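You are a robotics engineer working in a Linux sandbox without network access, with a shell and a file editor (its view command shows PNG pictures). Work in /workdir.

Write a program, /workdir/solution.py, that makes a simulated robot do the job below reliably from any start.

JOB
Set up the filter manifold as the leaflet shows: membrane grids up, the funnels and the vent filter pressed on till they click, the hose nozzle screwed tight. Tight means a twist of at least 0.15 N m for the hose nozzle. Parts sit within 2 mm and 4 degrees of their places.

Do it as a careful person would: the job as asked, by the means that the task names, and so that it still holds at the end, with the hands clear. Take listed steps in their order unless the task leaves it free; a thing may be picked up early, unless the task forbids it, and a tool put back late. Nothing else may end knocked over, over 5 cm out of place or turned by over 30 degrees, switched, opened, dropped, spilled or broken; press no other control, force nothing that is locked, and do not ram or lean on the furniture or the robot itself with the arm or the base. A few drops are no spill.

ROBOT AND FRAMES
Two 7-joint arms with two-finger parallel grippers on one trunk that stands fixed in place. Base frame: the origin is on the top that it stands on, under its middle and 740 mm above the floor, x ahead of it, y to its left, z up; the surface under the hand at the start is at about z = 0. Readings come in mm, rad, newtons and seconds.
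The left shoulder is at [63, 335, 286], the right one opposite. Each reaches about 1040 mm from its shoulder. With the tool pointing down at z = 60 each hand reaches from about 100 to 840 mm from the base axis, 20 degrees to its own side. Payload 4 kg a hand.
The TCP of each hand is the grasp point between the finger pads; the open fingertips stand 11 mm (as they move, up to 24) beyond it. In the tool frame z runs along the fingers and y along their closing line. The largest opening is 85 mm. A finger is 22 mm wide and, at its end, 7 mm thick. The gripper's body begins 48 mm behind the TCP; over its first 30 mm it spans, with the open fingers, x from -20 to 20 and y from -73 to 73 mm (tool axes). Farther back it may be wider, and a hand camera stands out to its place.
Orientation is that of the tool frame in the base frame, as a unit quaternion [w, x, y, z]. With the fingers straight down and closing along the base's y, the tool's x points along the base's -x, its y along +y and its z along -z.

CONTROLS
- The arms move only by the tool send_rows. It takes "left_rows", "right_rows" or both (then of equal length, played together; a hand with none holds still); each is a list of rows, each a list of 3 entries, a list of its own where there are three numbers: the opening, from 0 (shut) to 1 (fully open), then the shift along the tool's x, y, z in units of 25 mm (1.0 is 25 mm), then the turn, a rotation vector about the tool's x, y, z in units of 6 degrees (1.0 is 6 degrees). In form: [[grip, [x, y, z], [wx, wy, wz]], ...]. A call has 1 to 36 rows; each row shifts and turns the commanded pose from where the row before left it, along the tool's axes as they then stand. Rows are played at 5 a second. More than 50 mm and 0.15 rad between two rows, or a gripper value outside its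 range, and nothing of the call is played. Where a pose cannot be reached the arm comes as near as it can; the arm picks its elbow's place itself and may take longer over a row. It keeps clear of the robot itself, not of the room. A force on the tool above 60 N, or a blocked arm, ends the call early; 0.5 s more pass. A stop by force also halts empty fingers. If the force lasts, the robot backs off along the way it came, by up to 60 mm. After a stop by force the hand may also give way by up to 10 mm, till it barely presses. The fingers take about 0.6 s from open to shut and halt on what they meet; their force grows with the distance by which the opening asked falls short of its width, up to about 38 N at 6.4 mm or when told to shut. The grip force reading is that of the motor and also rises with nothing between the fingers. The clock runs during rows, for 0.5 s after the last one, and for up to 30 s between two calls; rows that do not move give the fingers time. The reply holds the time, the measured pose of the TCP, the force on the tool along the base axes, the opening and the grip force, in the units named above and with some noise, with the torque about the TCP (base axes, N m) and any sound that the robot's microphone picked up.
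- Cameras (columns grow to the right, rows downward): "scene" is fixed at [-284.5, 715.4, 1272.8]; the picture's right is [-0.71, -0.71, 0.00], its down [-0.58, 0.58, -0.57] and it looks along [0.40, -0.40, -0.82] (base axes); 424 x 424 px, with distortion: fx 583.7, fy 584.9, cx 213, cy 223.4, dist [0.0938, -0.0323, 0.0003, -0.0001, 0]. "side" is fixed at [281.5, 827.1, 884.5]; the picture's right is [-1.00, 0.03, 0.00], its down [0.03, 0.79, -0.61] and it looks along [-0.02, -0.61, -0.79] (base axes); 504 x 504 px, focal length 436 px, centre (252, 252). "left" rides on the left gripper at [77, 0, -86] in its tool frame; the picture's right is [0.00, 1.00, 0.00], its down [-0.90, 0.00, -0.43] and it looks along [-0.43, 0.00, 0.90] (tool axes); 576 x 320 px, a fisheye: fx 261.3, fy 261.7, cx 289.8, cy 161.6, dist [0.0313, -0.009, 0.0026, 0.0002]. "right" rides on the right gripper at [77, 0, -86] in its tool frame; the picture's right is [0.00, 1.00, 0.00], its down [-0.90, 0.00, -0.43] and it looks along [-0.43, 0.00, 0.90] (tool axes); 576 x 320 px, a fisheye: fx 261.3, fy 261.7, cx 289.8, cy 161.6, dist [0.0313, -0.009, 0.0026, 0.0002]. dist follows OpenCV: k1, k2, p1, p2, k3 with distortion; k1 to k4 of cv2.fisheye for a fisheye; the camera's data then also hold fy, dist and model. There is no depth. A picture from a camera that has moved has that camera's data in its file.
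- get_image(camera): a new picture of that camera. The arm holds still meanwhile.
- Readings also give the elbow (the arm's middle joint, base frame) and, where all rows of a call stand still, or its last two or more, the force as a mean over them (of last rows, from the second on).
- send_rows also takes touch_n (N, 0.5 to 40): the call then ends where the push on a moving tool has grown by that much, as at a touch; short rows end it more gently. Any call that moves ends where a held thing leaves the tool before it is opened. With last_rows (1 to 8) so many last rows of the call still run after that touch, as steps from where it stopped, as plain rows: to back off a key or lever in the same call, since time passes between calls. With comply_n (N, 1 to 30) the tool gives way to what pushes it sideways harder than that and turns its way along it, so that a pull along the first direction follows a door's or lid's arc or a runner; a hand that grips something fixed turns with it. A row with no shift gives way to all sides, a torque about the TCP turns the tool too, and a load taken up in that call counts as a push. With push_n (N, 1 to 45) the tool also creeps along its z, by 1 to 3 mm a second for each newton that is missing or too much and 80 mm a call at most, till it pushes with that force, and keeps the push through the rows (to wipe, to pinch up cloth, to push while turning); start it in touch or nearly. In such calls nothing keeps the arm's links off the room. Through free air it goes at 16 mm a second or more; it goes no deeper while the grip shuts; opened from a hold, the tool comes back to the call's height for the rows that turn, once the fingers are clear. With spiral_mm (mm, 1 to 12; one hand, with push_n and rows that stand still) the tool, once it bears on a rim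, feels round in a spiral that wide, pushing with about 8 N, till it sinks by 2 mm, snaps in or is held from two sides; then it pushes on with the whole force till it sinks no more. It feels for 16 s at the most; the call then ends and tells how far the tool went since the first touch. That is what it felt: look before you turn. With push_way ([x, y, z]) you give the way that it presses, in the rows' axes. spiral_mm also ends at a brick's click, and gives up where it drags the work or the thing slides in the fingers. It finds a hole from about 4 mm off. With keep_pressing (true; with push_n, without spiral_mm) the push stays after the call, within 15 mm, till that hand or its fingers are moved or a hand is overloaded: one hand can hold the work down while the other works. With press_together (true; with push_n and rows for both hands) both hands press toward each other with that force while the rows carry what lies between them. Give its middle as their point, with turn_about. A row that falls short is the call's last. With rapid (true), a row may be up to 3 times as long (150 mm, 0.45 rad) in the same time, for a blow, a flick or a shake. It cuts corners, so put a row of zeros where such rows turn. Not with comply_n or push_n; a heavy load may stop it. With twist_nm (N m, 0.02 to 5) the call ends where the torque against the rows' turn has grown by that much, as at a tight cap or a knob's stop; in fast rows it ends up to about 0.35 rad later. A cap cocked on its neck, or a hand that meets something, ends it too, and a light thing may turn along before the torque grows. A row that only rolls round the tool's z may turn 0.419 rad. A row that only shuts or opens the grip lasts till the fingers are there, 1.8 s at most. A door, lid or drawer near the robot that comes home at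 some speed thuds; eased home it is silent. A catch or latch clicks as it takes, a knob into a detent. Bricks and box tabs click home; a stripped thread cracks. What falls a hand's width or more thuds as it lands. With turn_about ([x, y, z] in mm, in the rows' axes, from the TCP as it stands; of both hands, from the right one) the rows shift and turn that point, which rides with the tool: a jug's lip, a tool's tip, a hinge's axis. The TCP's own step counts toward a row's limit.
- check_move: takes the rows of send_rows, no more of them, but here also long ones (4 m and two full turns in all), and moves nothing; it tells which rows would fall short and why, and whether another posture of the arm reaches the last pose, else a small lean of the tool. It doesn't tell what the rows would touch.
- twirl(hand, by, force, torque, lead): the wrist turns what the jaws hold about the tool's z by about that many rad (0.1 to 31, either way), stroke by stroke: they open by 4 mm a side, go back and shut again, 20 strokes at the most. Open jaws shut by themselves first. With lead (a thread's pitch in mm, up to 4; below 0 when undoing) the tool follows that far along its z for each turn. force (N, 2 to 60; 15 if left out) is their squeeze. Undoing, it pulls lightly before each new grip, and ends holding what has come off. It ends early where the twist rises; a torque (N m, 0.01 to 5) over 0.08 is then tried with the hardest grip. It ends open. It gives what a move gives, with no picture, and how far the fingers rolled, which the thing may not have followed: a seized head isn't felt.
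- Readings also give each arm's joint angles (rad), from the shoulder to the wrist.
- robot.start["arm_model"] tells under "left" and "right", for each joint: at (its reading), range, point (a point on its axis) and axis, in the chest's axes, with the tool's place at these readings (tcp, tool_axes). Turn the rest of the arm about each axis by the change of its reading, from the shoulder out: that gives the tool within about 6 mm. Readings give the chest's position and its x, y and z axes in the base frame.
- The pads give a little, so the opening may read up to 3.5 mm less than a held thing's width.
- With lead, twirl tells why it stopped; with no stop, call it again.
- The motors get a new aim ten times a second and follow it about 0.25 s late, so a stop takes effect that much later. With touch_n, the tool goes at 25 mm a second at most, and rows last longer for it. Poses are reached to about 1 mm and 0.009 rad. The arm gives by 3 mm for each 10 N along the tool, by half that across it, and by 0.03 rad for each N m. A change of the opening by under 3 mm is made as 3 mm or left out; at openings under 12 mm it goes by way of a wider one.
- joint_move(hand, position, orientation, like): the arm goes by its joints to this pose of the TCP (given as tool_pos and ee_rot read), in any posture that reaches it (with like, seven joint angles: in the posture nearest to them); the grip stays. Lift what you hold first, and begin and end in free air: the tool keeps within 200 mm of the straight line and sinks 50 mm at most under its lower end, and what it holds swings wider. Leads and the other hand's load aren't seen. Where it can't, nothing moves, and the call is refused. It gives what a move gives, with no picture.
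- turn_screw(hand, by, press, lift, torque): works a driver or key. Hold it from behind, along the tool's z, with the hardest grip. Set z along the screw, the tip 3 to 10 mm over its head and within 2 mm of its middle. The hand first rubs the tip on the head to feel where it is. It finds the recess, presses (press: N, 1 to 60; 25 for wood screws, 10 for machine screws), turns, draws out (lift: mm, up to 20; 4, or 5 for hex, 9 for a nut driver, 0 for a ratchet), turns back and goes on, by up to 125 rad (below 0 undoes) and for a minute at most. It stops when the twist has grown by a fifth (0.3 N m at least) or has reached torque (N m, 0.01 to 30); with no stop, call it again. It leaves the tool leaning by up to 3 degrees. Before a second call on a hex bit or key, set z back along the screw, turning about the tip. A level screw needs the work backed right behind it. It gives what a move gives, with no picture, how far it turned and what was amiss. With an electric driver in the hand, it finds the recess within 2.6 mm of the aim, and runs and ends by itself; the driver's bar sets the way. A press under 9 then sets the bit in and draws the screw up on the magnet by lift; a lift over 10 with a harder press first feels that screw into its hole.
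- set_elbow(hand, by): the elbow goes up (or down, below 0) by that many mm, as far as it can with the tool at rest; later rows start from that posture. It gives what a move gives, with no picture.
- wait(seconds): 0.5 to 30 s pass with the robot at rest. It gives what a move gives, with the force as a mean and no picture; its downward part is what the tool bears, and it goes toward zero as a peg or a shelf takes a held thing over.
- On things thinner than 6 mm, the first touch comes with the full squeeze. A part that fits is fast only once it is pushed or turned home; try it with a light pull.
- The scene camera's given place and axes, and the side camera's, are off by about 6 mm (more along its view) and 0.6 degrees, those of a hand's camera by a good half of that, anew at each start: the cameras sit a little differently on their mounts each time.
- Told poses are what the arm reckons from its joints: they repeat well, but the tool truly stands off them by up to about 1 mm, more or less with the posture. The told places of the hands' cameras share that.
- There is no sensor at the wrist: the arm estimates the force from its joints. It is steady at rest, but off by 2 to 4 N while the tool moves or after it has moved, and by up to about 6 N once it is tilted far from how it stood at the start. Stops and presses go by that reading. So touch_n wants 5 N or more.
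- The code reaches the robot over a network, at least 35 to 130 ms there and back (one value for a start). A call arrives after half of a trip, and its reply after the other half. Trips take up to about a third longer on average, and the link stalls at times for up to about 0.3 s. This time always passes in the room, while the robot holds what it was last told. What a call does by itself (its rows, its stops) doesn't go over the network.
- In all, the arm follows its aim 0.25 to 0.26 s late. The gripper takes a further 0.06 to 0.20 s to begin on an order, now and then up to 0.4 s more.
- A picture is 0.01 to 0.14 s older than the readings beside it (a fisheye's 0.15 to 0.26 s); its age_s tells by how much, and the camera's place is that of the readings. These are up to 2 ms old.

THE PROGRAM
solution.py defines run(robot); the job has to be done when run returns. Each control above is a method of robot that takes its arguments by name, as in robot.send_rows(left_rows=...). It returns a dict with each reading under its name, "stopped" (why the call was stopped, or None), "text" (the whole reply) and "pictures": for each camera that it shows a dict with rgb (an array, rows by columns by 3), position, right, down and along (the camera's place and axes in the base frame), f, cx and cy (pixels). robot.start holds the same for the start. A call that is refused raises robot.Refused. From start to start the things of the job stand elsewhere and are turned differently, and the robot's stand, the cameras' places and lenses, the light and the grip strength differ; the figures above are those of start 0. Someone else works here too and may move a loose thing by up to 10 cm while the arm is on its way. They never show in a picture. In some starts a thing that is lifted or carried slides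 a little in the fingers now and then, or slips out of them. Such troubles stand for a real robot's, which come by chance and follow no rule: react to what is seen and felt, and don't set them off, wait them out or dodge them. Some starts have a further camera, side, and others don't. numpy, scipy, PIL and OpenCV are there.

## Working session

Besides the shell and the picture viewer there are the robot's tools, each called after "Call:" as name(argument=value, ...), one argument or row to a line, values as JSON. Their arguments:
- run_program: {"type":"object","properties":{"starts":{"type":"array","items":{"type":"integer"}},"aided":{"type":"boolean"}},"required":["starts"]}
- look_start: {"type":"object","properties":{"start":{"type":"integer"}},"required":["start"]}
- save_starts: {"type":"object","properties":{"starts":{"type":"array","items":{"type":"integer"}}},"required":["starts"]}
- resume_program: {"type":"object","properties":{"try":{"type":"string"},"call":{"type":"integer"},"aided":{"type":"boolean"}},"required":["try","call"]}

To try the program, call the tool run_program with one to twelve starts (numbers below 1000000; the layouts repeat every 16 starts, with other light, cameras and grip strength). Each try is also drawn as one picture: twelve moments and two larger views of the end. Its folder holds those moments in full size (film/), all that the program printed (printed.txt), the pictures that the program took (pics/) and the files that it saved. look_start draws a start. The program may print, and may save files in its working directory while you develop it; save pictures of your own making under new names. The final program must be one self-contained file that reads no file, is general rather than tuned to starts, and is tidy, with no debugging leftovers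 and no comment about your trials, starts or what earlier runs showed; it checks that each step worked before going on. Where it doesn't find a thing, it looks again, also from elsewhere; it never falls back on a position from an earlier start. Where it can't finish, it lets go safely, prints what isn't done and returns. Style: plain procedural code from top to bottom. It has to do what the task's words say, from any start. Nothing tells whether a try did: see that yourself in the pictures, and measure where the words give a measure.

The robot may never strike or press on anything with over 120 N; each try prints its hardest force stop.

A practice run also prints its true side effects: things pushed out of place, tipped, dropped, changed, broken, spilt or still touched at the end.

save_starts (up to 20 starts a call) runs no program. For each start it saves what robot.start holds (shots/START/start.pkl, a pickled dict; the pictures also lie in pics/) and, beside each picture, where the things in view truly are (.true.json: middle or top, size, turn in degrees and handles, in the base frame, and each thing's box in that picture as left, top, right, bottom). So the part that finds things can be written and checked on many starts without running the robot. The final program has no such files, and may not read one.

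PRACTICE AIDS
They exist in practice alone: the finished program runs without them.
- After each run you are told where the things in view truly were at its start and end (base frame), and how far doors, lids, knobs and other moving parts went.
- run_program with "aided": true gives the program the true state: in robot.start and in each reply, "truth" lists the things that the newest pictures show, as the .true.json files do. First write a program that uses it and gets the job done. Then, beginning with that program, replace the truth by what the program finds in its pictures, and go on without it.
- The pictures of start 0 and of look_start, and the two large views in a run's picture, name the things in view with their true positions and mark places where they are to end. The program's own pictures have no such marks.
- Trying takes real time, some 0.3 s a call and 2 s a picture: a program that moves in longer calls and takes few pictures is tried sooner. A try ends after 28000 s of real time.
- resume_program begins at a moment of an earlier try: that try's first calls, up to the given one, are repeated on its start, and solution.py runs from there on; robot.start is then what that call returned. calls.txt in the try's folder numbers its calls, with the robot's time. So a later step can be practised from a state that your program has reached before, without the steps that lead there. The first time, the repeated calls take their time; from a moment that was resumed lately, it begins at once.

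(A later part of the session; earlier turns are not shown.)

```bash
cd /workdir; mkdir -p dev v; cat > dev/common.py <<'E'
import json,pickle,glob,os,numpy as np,cv2
def load(s): return pickle.load(open(f'/workdir/shots/{s}/start.pkl','rb'))
def truth(s):
    out={}
    for f in glob.glob(f'/workdir/shots/{s}/pics/*.true.json'):
        for t in json.load(open(f))['things']:
            out[(t['name'],tuple(t['centre']))]=t
    return sorted(out.values(),key=lambda t:(t['name'],t['centre']))
def save(name,rgb): cv2.imwrite('/workdir/v/'+name,np.ascontiguousarray(rgb[...,::-1]))
E
cd dev; python3 -c "
from common import *
for s in range(16):
    st=load(s)
    print('=====',s,list(st['pictures']),st['left_tool_pos'],st['right_tool_pos'],st['chest position'], st['left_ee_rot'],st['right_ee_rot'])
    for t in truth(s): print('  ',t['name'],t['centre'],t['size'],t['yaw'],t['tilt'],t['foot_top_z'],{k:v for k,v in t.items() if k not in ('name','centre','size','yaw','tilt','foot_top_z','box')})
for g in range(4):
    ims=[cv2.resize(load(s)['pictures']['scene']['rgb'],(700,700),interpolation=cv2.INTER_CUBIC) for s in range(4*g,4*g+4)]
    save(f'scene{g}.png',np.vstack([np.hstack(ims[:2]),np.hstack(ims[2:])]))
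"
```

```text
===== 0 ['scene', 'right', 'left', 'side'] [509.4, 365.2, 305.5] [369.9, -68.8, 374.0] [-0.1, -0.1, 285.9] [0.0, 0.0, 1.0, 0.0] [0.0, 0.001, 1.0, 0.0]
   drying block [441.0, 440.0, 13.0] [185.0, 50.0, 26.0] -53.0 0 [0.0, 26.0] {}
   filter base [402.0, 492.0, 28.0] [48.0, 48.0, 46.0] -53.0 0 [5.0, 51.0] {}
   filter base [441.0, 440.0, 28.0] [48.0, 48.0, 46.0] -53.0 0 [5.0, 51.0] {}
   filter base [480.0, 388.0, 28.0] [48.0, 48.0, 46.0] -53.0 0 [5.0, 51.0] {}
   filter funnel [152.0, -256.0, 34.0] [57.0, 57.0, 68.0] -108.0 0 [0.0, 68.0] {}
   filter funnel [160.0, -166.0, 34.0] [57.0, 57.0, 68.0] -100.0 0 [0.0, 68.0] {}
   filter funnel [252.0, -345.0, 34.0] [57.0, 57.0, 68.0] -59.0 0 [0.0, 68.0] {}
   hose nozzle [352.0, -100.0, 21.0] [28.0, 28.0, 42.0] -120.0 0 [0.0, 42.0] {}
   membrane disc [350.0, -302.0, 25.0] [40.0, 40.0, 6.0] -91.0 0 [22.0, 28.0] {}
   membrane disc [352.0, -237.0, 25.0] [40.0, 40.0, 6.0] -91.0 0 [22.0, 28.0] {}
   membrane disc [353.0, -172.0, 25.0] [40.0, 40.0, 6.0] -91.0 0 [22.0, 28.0] {}
   rubber bung [181.0, 366.0, 15.0] [35.0, 33.0, 30.0] -91.0 0 [0.0, 30.0] {}
   rubber bung [202.0, 434.0, 15.0] [35.0, 33.0, 30.0] -68.0 0 [0.0, 30.0] {}
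   rubber bung [270.0, 481.0, 15.0] [35.0, 33.0, 30.0] -84.0 0 [0.0, 30.0] {}
   steel manifold [212.0, 106.0, 51.0] [416.0, 100.0, 102.0] -93.0 0 [0.0, 102.0] {}
   vent filter [254.0, 607.0, 28.0] [38.0, 38.0, 45.0] -58.0 0 [5.0, 50.0] {}
===== 1 ['scene', 'right', 'left', 'side'] [459.8, -1.7, 386.3] [419.7, -488.3, 289.8] [0.2, -0.2, 285.9] [0.0, 0.0, 1.0, 0.0] [0.0, 0.001, 1.0, 0.0]
   filter base [307.0, 355.0, 28.0] [48.0, 48.0, 46.0] -81.0 0 [5.0, 51.0] {}
   filter base [317.0, 291.0, 28.0] [48.0, 48.0, 46.0] -81.0 0 [5.0, 51.0] {}
   filter base [327.0, 227.0, 28.0] [48.0, 48.0, 46.0] -81.0 0 [5.0, 51.0] {}
   filter funnel [203.0, -451.0, 34.0] [57.0, 57.0, 68.0] -92.0 0 [0.0, 68.0] {}
   filter funnel [203.0, -366.0, 34.0] [57.0, 57.0, 68.0] -76.0 0 [0.0, 68.0] {}
   filter funnel [226.0, -558.0, 34.0] [57.0, 57.0, 68.0] -76.0 0 [0.0, 68.0] {}
   hose nozzle [331.0, -251.0, 21.0] [28.0, 28.0, 42.0] -63.0 0 [0.0, 42.0] {}
   membrane disc [320.0, -498.0, 25.0] [40.0, 40.0, 6.0] -105.0 0 [22.0, 28.0] {}
   membrane disc [337.0, -436.0, 25.0] [40.0, 40.0, 6.0] -105.0 0 [22.0, 28.0] {}
   membrane disc [353.0, -373.0, 25.0] [40.0, 40.0, 6.0] -105.0 0 [22.0, 28.0] {}
   membrane rest [337.0, -436.0, 11.0] [185.0, 50.0, 22.0] -105.0 0 [0.0, 22.0] {}
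   rubber bung [115.0, 148.0, 15.0] [35.0, 33.0, 30.0] -57.0 0 [0.0, 30.0] {}
   rubber bung [124.0, 226.0, 15.0] [35.0, 33.0, 30.0] -93.0 0 [0.0, 30.0] {}
   rubber bung [183.0, 218.0, 15.0] [35.0, 33.0, 30.0] -80.0 0 [0.0, 30.0] {}
   steel manifold [217.0, -86.0, 51.0] [416.0, 100.0, 102.0] -86.0 0 [0.0, 102.0] {}
   vent filter [225.0, 351.0, 28.0] [38.0, 38.0, 45.0] -90.0 0 [5.0, 50.0] {}
===== 2 ['scene', 'right', 'left', 'side'] [383.8, 255.5, 305.1] [368.6, -75.0, 367.5] [0.0, -0.1, 285.7] [0.001, 0.0, 1.0, -0.001] [0.0, 0.001, 1.0, 0.0]
   filter base [371.0, 516.0, 28.0] [48.0, 48.0, 46.0] -75.0 0 [5.0, 51.0] {}
   filter base [388.0, 454.0, 28.0] [48.0, 48.0, 46.0] -75.0 0 [5.0, 51.0] {}
   filter base [405.0, 391.0, 28.0] [48.0, 48.0, 46.0] -75.0 0 [5.0, 51.0] {}
   filter funnel [115.0, -149.0, 34.0] [57.0, 57.0, 68.0] -71.0 0 [0.0, 68.0] {}
   filter funnel [146.0, -62.0, 34.0] [57.0, 57.0, 68.0] -77.0 0 [0.0, 68.0] {}
   filter funnel [213.0, -229.0, 34.0] [57.0, 57.0, 68.0] -59.0 0 [0.0, 68.0] {}
   hose nozzle [397.0, -83.0, 21.0] [28.0, 28.0, 42.0] -106.0 0 [0.0, 42.0] {}
   leaflet [572.0, 112.0, 133.0] [420.0, 193.0, 265.0] -81.0 0 [0.0, 265.0] {}
   membrane disc [398.0, -186.0, 25.0] [40.0, 40.0, 6.0] -79.0 0 [22.0, 28.0] {}
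   membrane disc [410.0, -250.0, 25.0] [40.0, 40.0, 6.0] -79.0 0 [22.0, 28.0] {}
   membrane disc [423.0, -314.0, 25.0] [40.0, 40.0, 6.0] -79.0 0 [22.0, 28.0] {}
   rubber bung [111.0, 261.0, 15.0] [35.0, 33.0, 30.0] -89.0 0 [0.0, 30.0] {}
   rubber bung [145.0, 436.0, 15.0] [35.0, 33.0, 30.0] -121.0 0 [0.0, 30.0] {}
   rubber bung [301.0, 411.0, 15.0] [35.0, 33.0, 30.0] -121.0 0 [0.0, 30.0] {}
   steel manifold [250.0, 106.0, 51.0] [416.0, 100.0, 102.0] -89.0 0 [0.0, 102.0] {}
   vent filter [266.0, 566.0, 28.0] [38.0, 38.0, 45.0] -66.0 0 [5.0, 50.0] {}
===== 3 ['scene', 'right', 'left', 'side'] [459.8, -20.6, 386.0] [437.3, -485.7, 383.3] [0.0, -0.0, 285.9] [0.0, -0.002, 1.0, 0.001] [0.002, 0.0, 1.0, 0.0]
   filter base [344.0, 286.0, 28.0] [48.0, 48.0, 46.0] -75.0 0 [5.0, 51.0] {}
   filter base [361.0, 223.0, 28.0] [48.0, 48.0, 46.0] -75.0 0 [5.0, 51.0] {}
   filter base [378.0, 160.0, 28.0] [48.0, 48.0, 46.0] -75.0 0 [5.0, 51.0] {}
   filter funnel [156.0, -437.0, 34.0] [57.0, 57.0, 68.0] -88.0 0 [0.0, 68.0] {}
   filter funnel [172.0, -521.0, 34.0] [57.0, 57.0, 68.0] -116.0 0 [0.0, 68.0] {}
   filter funnel [236.0, -371.0, 34.0] [57.0, 57.0, 68.0] -97.0 0 [0.0, 68.0] {}
   hose nozzle [336.0, -325.0, 21.0] [28.0, 28.0, 42.0] -71.0 0 [0.0, 42.0] {}
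   leaflet [546.0, -202.0, 133.0] [420.0, 193.0, 265.0] -80.0 0 [0.0, 265.0] {}
   membrane disc [345.0, -528.0, 25.0] [40.0, 40.0, 6.0] -94.0 0 [22.0, 28.0] {}
   membrane disc [350.0, -463.0, 25.0] [40.0, 40.0, 6.0] -94.0 0 [22.0, 28.0] {}
   membrane disc [356.0, -398.0, 25.0] [40.0, 40.0, 6.0] -94.0 0 [22.0, 28.0] {}
   rubber bung [117.0, 194.0, 15.0] [35.0, 33.0, 30.0] -121.0 0 [0.0, 30.0] {}
   rubber bung [237.0, 173.0, 15.0] [35.0, 33.0, 30.0] -90.0 0 [0.0, 30.0] {}
   rubber bung [246.0, 337.0, 15.0] [35.0, 33.0, 30.0] -73.0 0 [0.0, 30.0] {}
   steel manifold [223.0, -88.0, 51.0] [416.0, 100.0, 102.0] -93.0 0 [0.0, 102.0] {}
   vent filter [164.0, 271.0, 28.0] [38.0, 38.0, 45.0] -119.0 0 [5.0, 50.0] {}
===== 4 ['scene', 'right', 'left', 'side'] [426.9, 172.3, 296.4] [487.3, -240.4, 307.2] [-0.1, -0.1, 285.9] [0.001, 0.001, 1.0, 0.0] [0.001, 0.0, 1.0, 0.001]
   filter base [340.0, 269.0, 28.0] [48.0, 48.0, 46.0] -97.0 0 [5.0, 51.0] {}
   filter base [347.0, 334.0, 28.0] [48.0, 48.0, 46.0] -97.0 0 [5.0, 51.0] {}
   filter base [355.0, 398.0, 28.0] [48.0, 48.0, 46.0] -97.0 0 [5.0, 51.0] {}
   filter funnel [162.0, -280.0, 34.0] [57.0, 57.0, 68.0] -87.0 0 [0.0, 68.0] {}
   filter funnel [236.0, -419.0, 34.0] [57.0, 57.0, 68.0] -88.0 0 [0.0, 68.0] {}
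   filter funnel [256.0, -342.0, 34.0] [57.0, 57.0, 68.0] -89.0 0 [0.0, 68.0] {}
   hose nozzle [346.0, -180.0, 21.0] [28.0, 28.0, 42.0] -77.0 0 [0.0, 42.0] {}
   leaflet [530.0, -27.0, 133.0] [420.0, 193.0, 265.0] -101.0 0 [0.0, 265.0] {}
   membrane disc [331.0, -410.0, 25.0] [40.0, 40.0, 6.0] -98.0 0 [22.0, 28.0] {}
   membrane disc [340.0, -346.0, 25.0] [40.0, 40.0, 6.0] -98.0 0 [22.0, 28.0] {}
   membrane disc [349.0, -281.0, 25.0] [40.0, 40.0, 6.0] -98.0 0 [22.0, 28.0] {}
   rubber bung [157.0, 303.0, 15.0] [35.0, 33.0, 30.0] -86.0 0 [0.0, 30.0] {}
   rubber bung [258.0, 428.0, 15.0] [35.0, 33.0, 30.0] -92.0 0 [0.0, 30.0] {}
   rubber bung [261.0, 332.0, 15.0] [35.0, 33.0, 30.0] -102.0 0 [0.0, 30.0] {}
   steel manifold [205.0, 11.0, 51.0] [416.0, 100.0, 102.0] -102.0 0 [0.0, 102.0] {}
   vent filter [258.0, 506.0, 28.0] [38.0, 38.0, 45.0] -63.0 0 [5.0, 50.0] {}
===== 5 ['scene', 'right', 'left', 'side'] [67.6, 680.2, 340.1] [375.1, 26.3, 345.3] [0.1, -0.1, 285.9] [0.0, 0.0, 1.0, 0.0] [0.0, 0.0, 1.0, 0.001]
   filter base [285.0, 476.0, 28.0] [48.0, 48.0, 46.0] -118.0 0 [5.0, 51.0] {}
   filter base [316.0, 534.0, 28.0] [48.0, 48.0, 46.0] -118.0 0 [5.0, 51.0] {}
   filter base [346.0, 591.0, 28.0] [48.0, 48.0, 46.0] -118.0 0 [5.0, 51.0] {}
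   filter funnel [71.0, -222.0, 34.0] [57.0, 57.0, 68.0] -70.0 0 [0.0, 68.0] {}
   filter funnel [85.0, -105.0, 34.0] [57.0, 57.0, 68.0] -71.0 0 [0.0, 68.0] {}
   filter funnel [216.0, -172.0, 34.0] [57.0, 57.0, 68.0] -106.0 0 [0.0, 68.0] {}
   hose nozzle [307.0, -38.0, 21.0] [28.0, 28.0, 42.0] -60.0 0 [0.0, 42.0] {}
   leaflet [508.0, 148.0, 133.0] [420.0, 193.0, 265.0] -91.0 0 [0.0, 265.0] {}
   membrane disc [304.0, -122.0, 25.0] [40.0, 40.0, 6.0] -86.0 0 [22.0, 28.0] {}
   membrane disc [309.0, -187.0, 25.0] [40.0, 40.0, 6.0] -86.0 0 [22.0, 28.0] {}
   membrane disc [314.0, -252.0, 25.0] [40.0, 40.0, 6.0] -86.0 0 [22.0, 28.0] {}
   rubber bung [77.0, 493.0, 15.0] [35.0, 33.0, 30.0] -75.0 0 [0.0, 30.0] {}
   rubber bung [178.0, 528.0, 15.0] [35.0, 33.0, 30.0] -54.0 0 [0.0, 30.0] {}
   rubber bung [181.0, 414.0, 15.0] [35.0, 33.0, 30.0] -101.0 0 [0.0, 30.0] {}
   steel manifold [198.0, 162.0, 51.0] [416.0, 100.0, 102.0] -94.0 0 [0.0, 102.0] {}
   vent filter [102.0, 583.0, 28.0] [38.0, 38.0, 45.0] -98.0 0 [5.0, 50.0] {}
===== 6 ['scene', 'right', 'left', 'side'] [382.1, 387.5, 303.9] [376.2, -23.2, 370.6] [0.2, 0.0, 285.8] [0.0, 0.001, 1.0, 0.001] [0.0, 0.001, 1.0, -0.001]
   drying block [360.0, 467.0, 13.0] [185.0, 50.0, 26.0] -73.0 0 [0.0, 26.0] {}
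   filter base [341.0, 529.0, 28.0] [48.0, 48.0, 46.0] -73.0 0 [5.0, 51.0] {}
   filter base [360.0, 467.0, 28.0] [48.0, 48.0, 46.0] -73.0 0 [5.0, 51.0] {}
   filter base [380.0, 405.0, 28.0] [48.0, 48.0, 46.0] -73.0 0 [5.0, 51.0] {}
   filter funnel [121.0, -194.0, 34.0] [57.0, 57.0, 68.0] -60.0 0 [0.0, 68.0] {}
   filter funnel [199.0, -329.0, 34.0] [57.0, 57.0, 68.0] -65.0 0 [0.0, 68.0] {}
   filter funnel [221.0, -157.0, 34.0] [57.0, 57.0, 68.0] -93.0 0 [0.0, 68.0] {}
   hose nozzle [346.0, -135.0, 21.0] [28.0, 28.0, 42.0] -94.0 0 [0.0, 42.0] {}
   membrane disc [313.0, -331.0, 25.0] [40.0, 40.0, 6.0] -97.0 0 [22.0, 28.0] {}
   membrane disc [321.0, -267.0, 25.0] [40.0, 40.0, 6.0] -97.0 0 [22.0, 28.0] {}
   membrane disc [329.0, -202.0, 25.0] [40.0, 40.0, 6.0] -97.0 0 [22.0, 28.0] {}
   rubber bung [152.0, 396.0, 15.0] [35.0, 33.0, 30.0] -93.0 0 [0.0, 30.0] {}
   rubber bung [214.0, 360.0, 15.0] [35.0, 33.0, 30.0] -86.0 0 [0.0, 30.0] {}
   rubber bung [216.0, 540.0, 15.0] [35.0, 33.0, 30.0] -93.0 0 [0.0, 30.0] {}
   steel manifold [207.0, 102.0, 51.0] [416.0, 100.0, 102.0] -98.0 0 [0.0, 102.0] {}
   vent filter [156.0, 560.0, 28.0] [38.0, 38.0, 45.0] -93.0 0 [5.0, 50.0] {}
===== 7 ['scene', 'right', 'left', 'side'] [420.7, 465.4, 327.8] [377.1, 1.2, 372.8] [-0.0, -0.0, 285.7] [0.0, 0.0, 1.0, 0.001] [0.001, 0.001, 1.0, 0.0]
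   drying block [358.0, 439.0, 13.0] [185.0, 50.0, 26.0] -90.0 0 [0.0, 26.0] {}
   filter base [358.0, 439.0, 28.0] [48.0, 48.0, 46.0] -90.0 0 [5.0, 51.0] {}
   filter base [358.0, 504.0, 28.0] [48.0, 48.0, 46.0] -90.0 0 [5.0, 51.0] {}
   filter base [359.0, 374.0, 28.0] [48.0, 48.0, 46.0] -90.0 0 [5.0, 51.0] {}
   filter funnel [127.0, -189.0, 34.0] [57.0, 57.0, 68.0] -111.0 0 [0.0, 68.0] {}
   filter funnel [127.0, -82.0, 34.0] [57.0, 57.0, 68.0] -56.0 0 [0.0, 68.0] {}
   filter funnel [227.0, -158.0, 34.0] [57.0, 57.0, 68.0] -85.0 0 [0.0, 68.0] {}
   hose nozzle [330.0, -20.0, 21.0] [28.0, 28.0, 42.0] -91.0 0 [0.0, 42.0] {}
   membrane disc [337.0, -90.0, 25.0] [40.0, 40.0, 6.0] -87.0 0 [22.0, 28.0] {}
   membrane disc [341.0, -155.0, 25.0] [40.0, 40.0, 6.0] -87.0 0 [22.0, 28.0] {}
   membrane disc [345.0, -220.0, 25.0] [40.0, 40.0, 6.0] -87.0 0 [22.0, 28.0] {}
   rubber bung [112.0, 461.0, 15.0] [35.0, 33.0, 30.0] -88.0 0 [0.0, 30.0] {}
   rubber bung [291.0, 514.0, 15.0] [35.0, 33.0, 30.0] -85.0 0 [0.0, 30.0] {}
   rubber bung [335.0, 604.0, 15.0] [35.0, 33.0, 30.0] -73.0 0 [0.0, 30.0] {}
   steel manifold [217.0, 214.0, 51.0] [416.0, 100.0, 102.0] -96.0 0 [0.0, 102.0] {}
   vent filter [253.0, 690.0, 28.0] [38.0, 38.0, 45.0] -96.0 0 [5.0, 50.0] {}
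===== 8 ['scene', 'right', 'left', 'side'] [405.8, 217.5, 322.6] [449.7, -97.6, 319.9] [0.0, -0.1, 285.7] [0.003, -0.001, 1.0, 0.0] [0.0, 0.001, 1.0, 0.0]
   filter base [361.0, 249.0, 28.0] [48.0, 48.0, 46.0] -90.0 0 [5.0, 51.0] {}
   filter base [361.0, 314.0, 28.0] [48.0, 48.0, 46.0] -90.0 0 [5.0, 51.0] {}
   filter base [361.0, 379.0, 28.0] [48.0, 48.0, 46.0] -90.0 0 [5.0, 51.0] {}
   filter funnel [191.0, -335.0, 34.0] [57.0, 57.0, 68.0] -100.0 0 [0.0, 68.0] {}
   filter funnel [227.0, -154.0, 34.0] [57.0, 57.0, 68.0] -84.0 0 [0.0, 68.0] {}
   filter funnel [275.0, -248.0, 34.0] [57.0, 57.0, 68.0] -60.0 0 [0.0, 68.0] {}
   hose nozzle [363.0, -69.0, 21.0] [28.0, 28.0, 42.0] -64.0 0 [0.0, 42.0] {}
   leaflet [541.0, 182.0, 133.0] [420.0, 193.0, 265.0] -95.0 0 [0.0, 265.0] {}
   membrane disc [423.0, -143.0, 25.0] [40.0, 40.0, 6.0] -70.0 0 [22.0, 28.0] {}
   membrane disc [445.0, -204.0, 25.0] [40.0, 40.0, 6.0] -70.0 0 [22.0, 28.0] {}
   membrane disc [467.0, -266.0, 25.0] [40.0, 40.0, 6.0] -70.0 0 [22.0, 28.0] {}
   rubber bung [174.0, 358.0, 15.0] [35.0, 33.0, 30.0] -91.0 0 [0.0, 30.0] {}
   rubber bung [296.0, 379.0, 15.0] [35.0, 33.0, 30.0] -75.0 0 [0.0, 30.0] {}
   rubber bung [361.0, 479.0, 15.0] [35.0, 33.0, 30.0] -73.0 0 [0.0, 30.0] {}
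   steel manifold [236.0, 109.0, 51.0] [416.0, 100.0, 102.0] -87.0 0 [0.0, 102.0] {}
   vent filter [247.0, 576.0, 28.0] [38.0, 38.0, 45.0] -92.0 0 [5.0, 50.0] {}
===== 9 ['scene', 'right', 'left', 'side'] [542.7, -19.6, 292.4] [430.9, -616.7, 282.7] [0.1, 0.0, 285.8] [0.0, 0.001, 1.0, 0.0] [0.0, 0.001, 1.0, 0.0]
   filter base [290.0, 154.0, 28.0] [48.0, 48.0, 46.0] -101.0 0 [5.0, 51.0] {}
   filter base [302.0, 218.0, 28.0] [48.0, 48.0, 46.0] -101.0 0 [5.0, 51.0] {}
   filter base [315.0, 282.0, 28.0] [48.0, 48.0, 46.0] -101.0 0 [5.0, 51.0] {}
   filter funnel [74.0, -424.0, 34.0] [57.0, 57.0, 68.0] -85.0 0 [0.0, 68.0] {}
   filter funnel [129.0, -624.0, 34.0] [57.0, 57.0, 68.0] -107.0 0 [0.0, 68.0] {}
   filter funnel [160.0, -476.0, 34.0] [57.0, 57.0, 68.0] -96.0 0 [0.0, 68.0] {}
   hose nozzle [306.0, -310.0, 21.0] [28.0, 28.0, 42.0] -75.0 0 [0.0, 42.0] {}
   membrane carton [605.0, -570.0, 35.0] [150.0, 80.0, 70.0] -94.0 0 [0.0, 70.0] {}
   membrane disc [266.0, -573.0, 25.0] [40.0, 40.0, 6.0] -99.0 0 [22.0, 28.0] {}
   membrane disc [277.0, -509.0, 25.0] [40.0, 40.0, 6.0] -99.0 0 [22.0, 28.0] {}
   membrane disc [288.0, -445.0, 25.0] [40.0, 40.0, 6.0] -99.0 0 [22.0, 28.0] {}
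   rubber bung [74.0, 180.0, 15.0] [35.0, 33.0, 30.0] -126.0 0 [0.0, 30.0] {}
   rubber bung [83.0, 41.0, 15.0] [35.0, 33.0, 30.0] -101.0 0 [0.0, 30.0] {}
   rubber bung [174.0, 163.0, 15.0] [35.0, 33.0, 30.0] -74.0 0 [0.0, 30.0] {}
   steel manifold [191.0, -135.0, 51.0] [416.0, 100.0, 102.0] -96.0 0 [0.0, 102.0] {}
   vent filter [202.0, 325.0, 28.0] [38.0, 38.0, 45.0] -67.0 0 [5.0, 50.0] {}
===== 10 ['scene', 'right', 'left', 'side'] [517.0, 257.2, 283.0] [431.5, -159.8, 304.6] [0.2, -0.1, 285.7] [0.0, -0.001, 1.0, 0.001] [0.001, 0.0, 1.0, 0.001]
   filter base [324.0, 450.0, 28.0] [48.0, 48.0, 46.0] -64.0 0 [5.0, 51.0] {}
   filter base [353.0, 391.0, 28.0] [48.0, 48.0, 46.0] -64.0 0 [5.0, 51.0] {}
   filter base [381.0, 333.0, 28.0] [48.0, 48.0, 46.0] -64.0 0 [5.0, 51.0] {}
   filter funnel [179.0, -358.0, 34.0] [57.0, 57.0, 68.0] -120.0 0 [0.0, 68.0] {}
   filter funnel [205.0, -258.0, 34.0] [57.0, 57.0, 68.0] -99.0 0 [0.0, 68.0] {}
   filter funnel [348.0, -166.0, 34.0] [57.0, 57.0, 68.0] -93.0 0 [0.0, 68.0] {}
   hose nozzle [396.0, -92.0, 21.0] [28.0, 28.0, 42.0] -95.0 0 [0.0, 42.0] {}
   leaflet [555.0, -36.0, 133.0] [420.0, 193.0, 265.0] -83.0 0 [0.0, 265.0] {}
   membrane disc [355.0, -292.0, 25.0] [40.0, 40.0, 6.0] -76.0 0 [22.0, 28.0] {}
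   membrane disc [371.0, -355.0, 25.0] [40.0, 40.0, 6.0] -76.0 0 [22.0, 28.0] {}
   membrane disc [387.0, -418.0, 25.0] [40.0, 40.0, 6.0] -76.0 0 [22.0, 28.0] {}
   rubber bung [195.0, 333.0, 15.0] [35.0, 33.0, 30.0] -106.0 0 [0.0, 30.0] {}
   rubber bung [230.0, 392.0, 15.0] [35.0, 33.0, 30.0] -90.0 0 [0.0, 30.0] {}
   rubber bung [233.0, 267.0, 15.0] [35.0, 33.0, 30.0] -67.0 0 [0.0, 30.0] {}
   steel manifold [217.0, 5.0, 51.0] [416.0, 100.0, 102.0] -88.0 0 [0.0, 102.0] {}
   vent filter [217.0, 455.0, 28.0] [38.0, 38.0, 45.0] -79.0 0 [5.0, 50.0] {}
===== 11 ['scene', 'right', 'left', 'side'] [451.5, 86.9, 286.1] [453.6, -299.0, 330.2] [0.0, 0.1, 285.7] [0.0, 0.0, 1.0, 0.0] [0.001, 0.001, 1.0, 0.0]
   filter base [310.0, 256.0, 28.0] [48.0, 48.0, 46.0] -98.0 0 [5.0, 51.0] {}
   filter base [319.0, 320.0, 28.0] [48.0, 48.0, 46.0] -98.0 0 [5.0, 51.0] {}
   filter base [327.0, 385.0, 28.0] [48.0, 48.0, 46.0] -98.0 0 [5.0, 51.0] {}
   filter funnel [170.0, -293.0, 34.0] [57.0, 57.0, 68.0] -75.0 0 [0.0, 68.0] {}
   filter funnel [224.0, -465.0, 34.0] [57.0, 57.0, 68.0] -61.0 0 [0.0, 68.0] {}
   filter funnel [265.0, -264.0, 34.0] [57.0, 57.0, 68.0] -92.0 0 [0.0, 68.0] {}
   hose nozzle [359.0, -91.0, 21.0] [28.0, 28.0, 42.0] -98.0 0 [0.0, 42.0] {}
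   leaflet [555.0, -97.0, 133.0] [420.0, 193.0, 265.0] -75.0 0 [0.0, 265.0] {}
   membrane disc [355.0, -285.0, 25.0] [40.0, 40.0, 6.0] -89.0 0 [22.0, 28.0] {}
   membrane disc [356.0, -350.0, 25.0] [40.0, 40.0, 6.0] -89.0 0 [22.0, 28.0] {}
   membrane disc [357.0, -415.0, 25.0] [40.0, 40.0, 6.0] -89.0 0 [22.0, 28.0] {}
   rubber bung [124.0, 228.0, 15.0] [35.0, 33.0, 30.0] -96.0 0 [0.0, 30.0] {}
   rubber bung [173.0, 290.0, 15.0] [35.0, 33.0, 30.0] -94.0 0 [0.0, 30.0] {}
   rubber bung [193.0, 370.0, 15.0] [35.0, 33.0, 30.0] -85.0 0 [0.0, 30.0] {}
   steel manifold [230.0, -2.0, 51.0] [416.0, 100.0, 102.0] -92.0 0 [0.0, 102.0] {}
   vent filter [125.0, 453.0, 28.0] [38.0, 38.0, 45.0] -93.0 0 [5.0, 50.0] {}
===== 12 ['scene', 'right', 'left', 'side'] [543.3, -12.3, 317.6] [411.4, -630.1, 276.9] [0.1, 0.1, 285.9] [0.0, 0.001, 1.0, 0.0] [0.0, 0.001, 1.0, 0.0]
   filter base [319.0, 236.0, 28.0] [48.0, 48.0, 46.0] -54.0 0 [5.0, 51.0] {}
   filter base [357.0, 184.0, 28.0] [48.0, 48.0, 46.0] -54.0 0 [5.0, 51.0] {}
   filter base [396.0, 132.0, 28.0] [48.0, 48.0, 46.0] -54.0 0 [5.0, 51.0] {}
   filter funnel [137.0, -504.0, 34.0] [57.0, 57.0, 68.0] -65.0 0 [0.0, 68.0] {}
   filter funnel [150.0, -644.0, 34.0] [57.0, 57.0, 68.0] -102.0 0 [0.0, 68.0] {}
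   filter funnel [260.0, -467.0, 34.0] [57.0, 57.0, 68.0] -104.0 0 [0.0, 68.0] {}
   hose nozzle [324.0, -320.0, 21.0] [28.0, 28.0, 42.0] -81.0 0 [0.0, 42.0] {}
   leaflet [574.0, -158.0, 133.0] [420.0, 193.0, 265.0] -74.0 0 [0.0, 265.0] {}
   membrane disc [381.0, -482.0, 25.0] [40.0, 40.0, 6.0] -53.0 0 [22.0, 28.0] {}
   membrane disc [420.0, -534.0, 25.0] [40.0, 40.0, 6.0] -53.0 0 [22.0, 28.0] {}
   membrane disc [459.0, -585.0, 25.0] [40.0, 40.0, 6.0] -53.0 0 [22.0, 28.0] {}
   rubber bung [127.0, 139.0, 15.0] [35.0, 33.0, 30.0] -91.0 0 [0.0, 30.0] {}
   rubber bung [227.0, 109.0, 15.0] [35.0, 33.0, 30.0] -73.0 0 [0.0, 30.0] {}
   rubber bung [358.0, -37.0, 15.0] [35.0, 33.0, 30.0] -63.0 0 [0.0, 30.0] {}
   steel manifold [231.0, -199.0, 51.0] [416.0, 100.0, 102.0] -87.0 0 [0.0, 102.0] {}
   vent filter [220.0, 297.0, 28.0] [38.0, 38.0, 45.0] -108.0 0 [5.0, 50.0] {}
===== 13 ['scene', 'right', 'left', 'side'] [351.6, 541.0, 386.5] [372.3, 56.5, 319.7] [-0.0, -0.1, 285.9] [0.0, 0.001, 1.0, 0.0] [0.0, 0.001, 1.0, 0.0]
   filter base [328.0, 649.0, 28.0] [48.0, 48.0, 46.0] -72.0 0 [5.0, 51.0] {}
   filter base [348.0, 588.0, 28.0] [48.0, 48.0, 46.0] -72.0 0 [5.0, 51.0] {}
   filter base [368.0, 526.0, 28.0] [48.0, 48.0, 46.0] -72.0 0 [5.0, 51.0] {}
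   filter funnel [109.0, -8.0, 34.0] [57.0, 57.0, 68.0] -81.0 0 [0.0, 68.0] {}
   filter funnel [160.0, -112.0, 34.0] [57.0, 57.0, 68.0] -88.0 0 [0.0, 68.0] {}
   filter funnel [296.0, -272.0, 34.0] [57.0, 57.0, 68.0] -71.0 0 [0.0, 68.0] {}
   hose nozzle [408.0, 138.0, 21.0] [28.0, 28.0, 42.0] -82.0 0 [0.0, 42.0] {}
   leaflet [568.0, 139.0, 133.0] [420.0, 193.0, 265.0] -87.0 0 [0.0, 265.0] {}
   membrane disc [365.0, -187.0, 25.0] [40.0, 40.0, 6.0] -100.0 0 [22.0, 28.0] {}
   membrane disc [376.0, -123.0, 25.0] [40.0, 40.0, 6.0] -100.0 0 [22.0, 28.0] {}
   membrane disc [388.0, -59.0, 25.0] [40.0, 40.0, 6.0] -100.0 0 [22.0, 28.0] {}
   rubber bung [123.0, 439.0, 15.0] [35.0, 33.0, 30.0] -104.0 0 [0.0, 30.0] {}
   rubber bung [185.0, 603.0, 15.0] [35.0, 33.0, 30.0] -96.0 0 [0.0, 30.0] {}
   rubber bung [258.0, 469.0, 15.0] [35.0, 33.0, 30.0] -117.0 0 [0.0, 30.0] {}
   steel manifold [259.0, 212.0, 51.0] [416.0, 100.0, 102.0] -95.0 0 [0.0, 102.0] {}
   vent filter [97.0, 669.0, 28.0] [38.0, 38.0, 45.0] -107.0 0 [5.0, 50.0] {}
===== 14 ['scene', 'right', 'left', 'side'] [417.0, 428.7, 314.3] [375.9, -1.0, 356.6] [0.0, -0.1, 285.7] [0.0, 0.0, 1.0, 0.0] [0.0, 0.0, 1.0, 0.0]
   drying block [367.0, 482.0, 13.0] [185.0, 50.0, 26.0] -109.0 0 [0.0, 26.0] {}
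   filter base [347.0, 421.0, 28.0] [48.0, 48.0, 46.0] -109.0 0 [5.0, 51.0] {}
   filter base [367.0, 482.0, 28.0] [48.0, 48.0, 46.0] -109.0 0 [5.0, 51.0] {}
   filter base [388.0, 544.0, 28.0] [48.0, 48.0, 46.0] -109.0 0 [5.0, 51.0] {}
   filter funnel [106.0, -28.0, 34.0] [57.0, 57.0, 68.0] -122.0 0 [0.0, 68.0] {}
   filter funnel [117.0, -197.0, 34.0] [57.0, 57.0, 68.0] -126.0 0 [0.0, 68.0] {}
   filter funnel [175.0, -310.0, 34.0] [57.0, 57.0, 68.0] -54.0 0 [0.0, 68.0] {}
   hose nozzle [362.0, -79.0, 21.0] [28.0, 28.0, 42.0] -97.0 0 [0.0, 42.0] {}
   membrane disc [349.0, -317.0, 25.0] [40.0, 40.0, 6.0] -97.0 0 [22.0, 28.0] {}
   membrane disc [357.0, -252.0, 25.0] [40.0, 40.0, 6.0] -97.0 0 [22.0, 28.0] {}
   membrane disc [364.0, -188.0, 25.0] [40.0, 40.0, 6.0] -97.0 0 [22.0, 28.0] {}
   rubber bung [202.0, 401.0, 15.0] [35.0, 33.0, 30.0] -98.0 0 [0.0, 30.0] {}
   rubber bung [259.0, 532.0, 15.0] [35.0, 33.0, 30.0] -94.0 0 [0.0, 30.0] {}
   rubber bung [364.0, 285.0, 15.0] [35.0, 33.0, 30.0] -128.0 0 [0.0, 30.0] {}
   steel manifold [252.0, 98.0, 51.0] [416.0, 100.0, 102.0] -87.0 0 [0.0, 102.0] {}
   vent filter [155.0, 479.0, 28.0] [38.0, 38.0, 45.0] -58.0 0 [5.0, 50.0] {}
===== 15 ['scene', 'right', 'left', 'side'] [453.2, 300.7, 366.7] [450.3, -92.2, 317.1] [0.1, -0.1, 285.7] [0.001, 0.0, 1.0, 0.0] [0.0, 0.0, 1.0, 0.0]
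   filter base [367.0, 346.0, 28.0] [48.0, 48.0, 46.0] -92.0 0 [5.0, 51.0] {}
   filter base [370.0, 411.0, 28.0] [48.0, 48.0, 46.0] -92.0 0 [5.0, 51.0] {}
   filter base [373.0, 476.0, 28.0] [48.0, 48.0, 46.0] -92.0 0 [5.0, 51.0] {}
   filter funnel [160.0, -204.0, 34.0] [57.0, 57.0, 68.0] -56.0 0 [0.0, 68.0] {}
   filter funnel [205.0, -335.0, 34.0] [57.0, 57.0, 68.0] -65.0 0 [0.0, 68.0] {}
   filter funnel [271.0, -160.0, 34.0] [57.0, 57.0, 68.0] -87.0 0 [0.0, 68.0] {}
   hose nozzle [397.0, -31.0, 21.0] [28.0, 28.0, 42.0] -85.0 0 [0.0, 42.0] {}
   leaflet [552.0, 169.0, 133.0] [420.0, 193.0, 265.0] -85.0 0 [0.0, 265.0] {}
   membrane disc [390.0, -290.0, 25.0] [40.0, 40.0, 6.0] -125.0 0 [22.0, 28.0] {}
   membrane disc [427.0, -237.0, 25.0] [40.0, 40.0, 6.0] -125.0 0 [22.0, 28.0] {}
   membrane disc [464.0, -184.0, 25.0] [40.0, 40.0, 6.0] -125.0 0 [22.0, 28.0] {}
   rubber bung [260.0, 361.0, 15.0] [35.0, 33.0, 30.0] -78.0 0 [0.0, 30.0] {}
   rubber bung [282.0, 538.0, 15.0] [35.0, 33.0, 30.0] -53.0 0 [0.0, 30.0] {}
   rubber bung [284.0, 458.0, 15.0] [35.0, 33.0, 30.0] -67.0 0 [0.0, 30.0] {}
   steel manifold [207.0, 110.0, 51.0] [416.0, 100.0, 102.0] -84.0 0 [0.0, 102.0] {}
   vent filter [130.0, 499.0, 28.0] [38.0, 38.0, 45.0] -79.0 0 [5.0, 50.0] {}
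```

View /workdir/v/scene0.png

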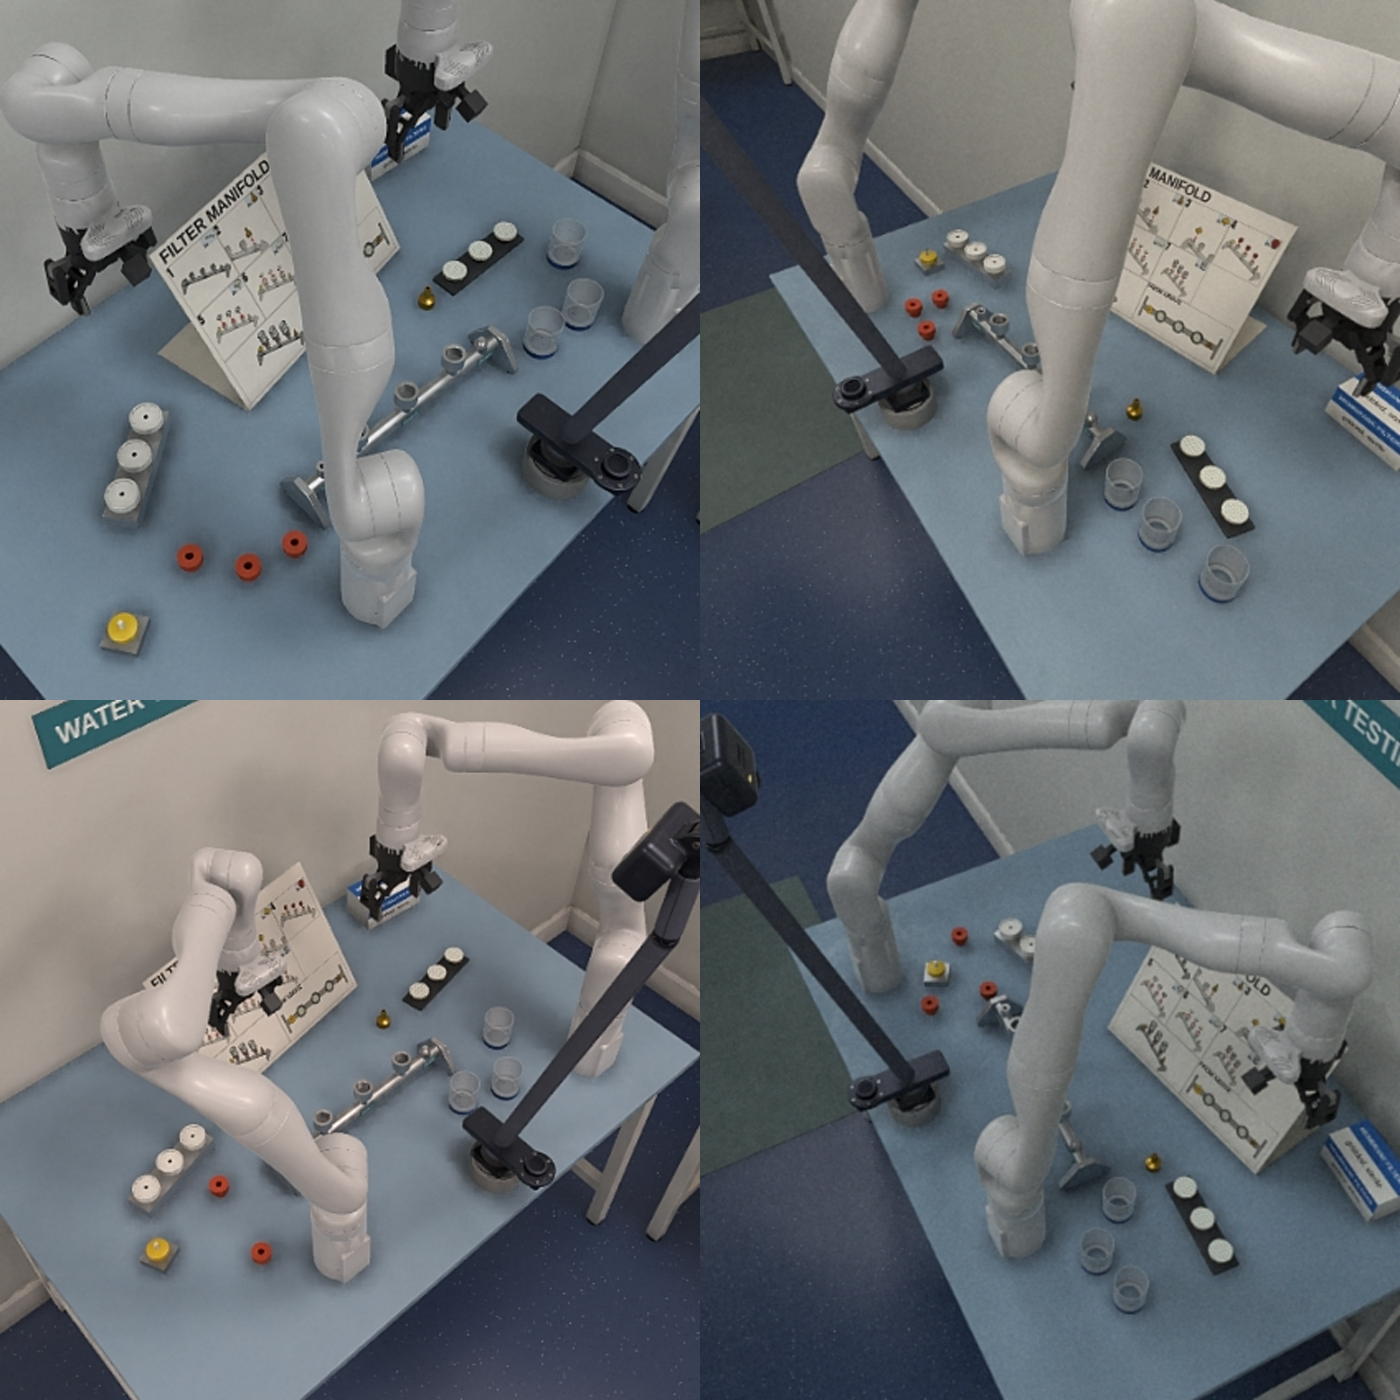

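View /workdir/v/scene1.png

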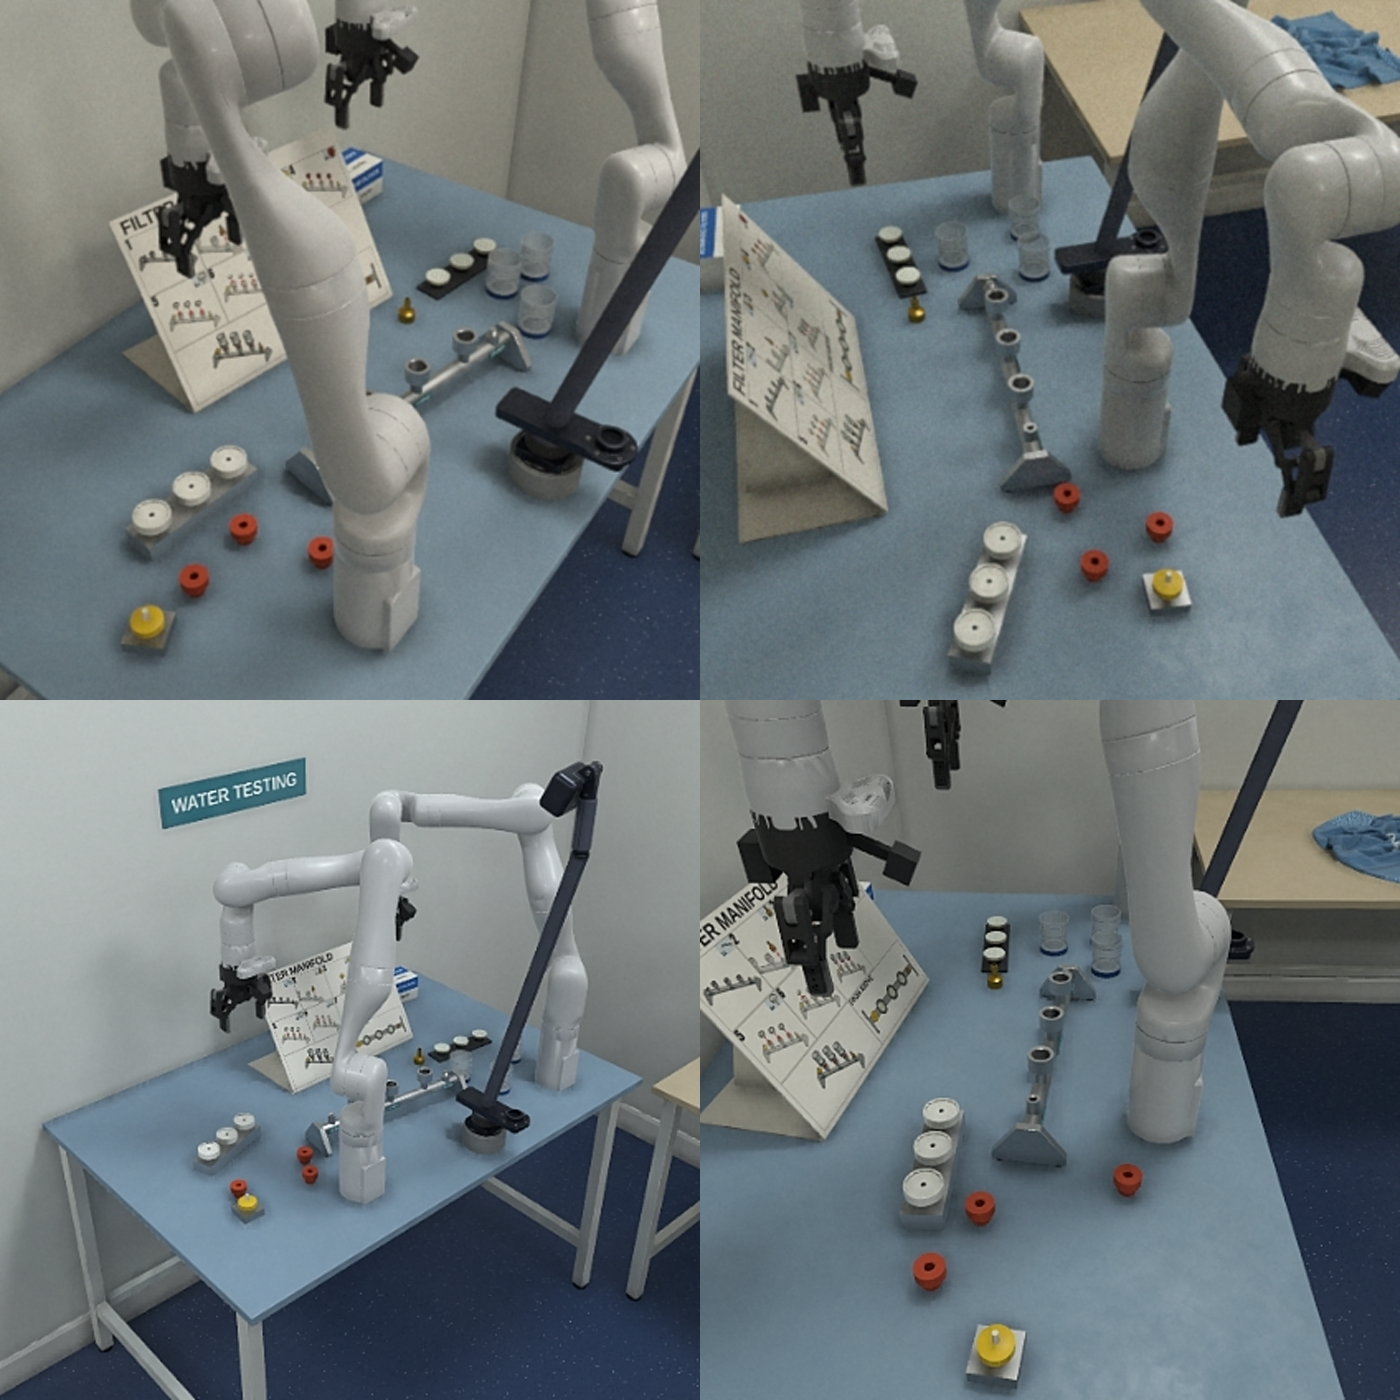

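```bash
cd /workdir; cat > dev/lib0.py <<'E'
import numpy as np, cv2, pickle
from scipy.spatial.transform import Rotation as Rot
S={}
def quat2R(q): return Rot.from_quat([q[1],q[2],q[3],q[0]]).as_matrix()
def R2quat(R):
    q=Rot.from_matrix(R).as_quat(); return [float(q[3]),float(q[0]),float(q[1]),float(q[2])]
DOWN=np.diag([-1.,1,-1])
def ori(yaw=0,pitch=0):
    # pitch>0: fingers lean toward camera side
    return Rot.from_euler('z',yaw,degrees=True).as_matrix()@DOWN@Rot.from_euler('y',pitch,degrees=True).as_matrix()
def init(robot):
    S['robot']=robot; S['r']=robot.start; S['grip']={'left':1.0,'right':1.0}
def pose(h): return np.array(S['r'][h+'_tool_pos'],float),quat2R(S['r'][h+'_ee_rot'])
def rows_to(p0,R0,p1,R1,g,step=40,ang=0.14):
    rv=Rot.from_matrix(R0.T@R1).as_rotvec()
    n=max(1,int(np.ceil(max(np.linalg.norm(p1-p0)/step,np.linalg.norm(rv)/ang))))
    rows=[];R=R0
    for i in range(n):
        rows.append([g,(R.T@(p1-p0)/n/25).tolist(),(np.degrees(rv)/n/6).tolist()])
        R=R@Rot.from_rotvec(rv/n).as_matrix()
    return rows
def send(h,rows,**k):
    for i in range(0,len(rows),36):
        S['r']=S['robot'].send_rows(**{h+'_rows':rows[i:i+36]},**k)
    return S['r']
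def move(h,p,R,step=40,**k):
    p0,R0=pose(h); p=np.array(p,float)
    r=send(h,rows_to(p0,R0,p,R,S['grip'][h],step),**k)
    p0,R0=pose(h)
    print('move',h,np.round(p,1),'err',np.round(p0-p,1),np.round(np.degrees(Rot.from_matrix(R.T@R0).as_rotvec()),2),r['stopped'],r[h+'_force'],'t',r['time_s'],r[h+'_joint angles'],list(r['pictures']))
    return r
def snap(h,name):
    r=S['robot'].get_image(camera=h)
    p=r['pictures'][h]
    pickle.dump((p,{k:v for k,v in r.items() if k!='pictures'},{k:v for k,v in S['r'].items() if k!='pictures'}),open(name+'.pkl','wb'))
    return r
def cam_at(h,target,dist,yaw,pitch):
    R=ori(yaw,pitch)
    a=R@np.array([-0.4318,0,0.902])
    return np.array(target)-a*dist-R@np.array([77,0,-86.]),R
E
cat dev/lib0.py > solution.py; cat >> solution.py <<'E'
def run(robot):
    init(robot)
    print([x for x in dir(robot) if not x.startswith('_')])
    for t in robot.start.get('truth',[]): print(t)
    h='right'
    # leaflet at 541,182 yaw -95 in start 8 ; use left hand
    h='left'
    L=np.array([541,182,133.]); yaw=-5
    u=np.array([np.cos(np.radians(yaw+90)),np.sin(np.radians(yaw+90)),0])
    f=np.array([np.cos(np.radians(yaw)),np.sin(np.radians(yaw)),0])
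    up=f*0.59+np.array([0,0,0.81])
    r=move(h,*cam_at(h,L,290,yaw,-25)); print(r['text']); r=snap(h,'leaf'); print(r['text'],list(r))
    i=0
    for v in (70,-10,-90):
        for a in (140,50,-50,-140):
            move(h,*cam_at(h,L+u*a+up*v,165,yaw,-22)); snap(h,f'leaf{i}'); i+=1
E
```

```text
(no output)
```

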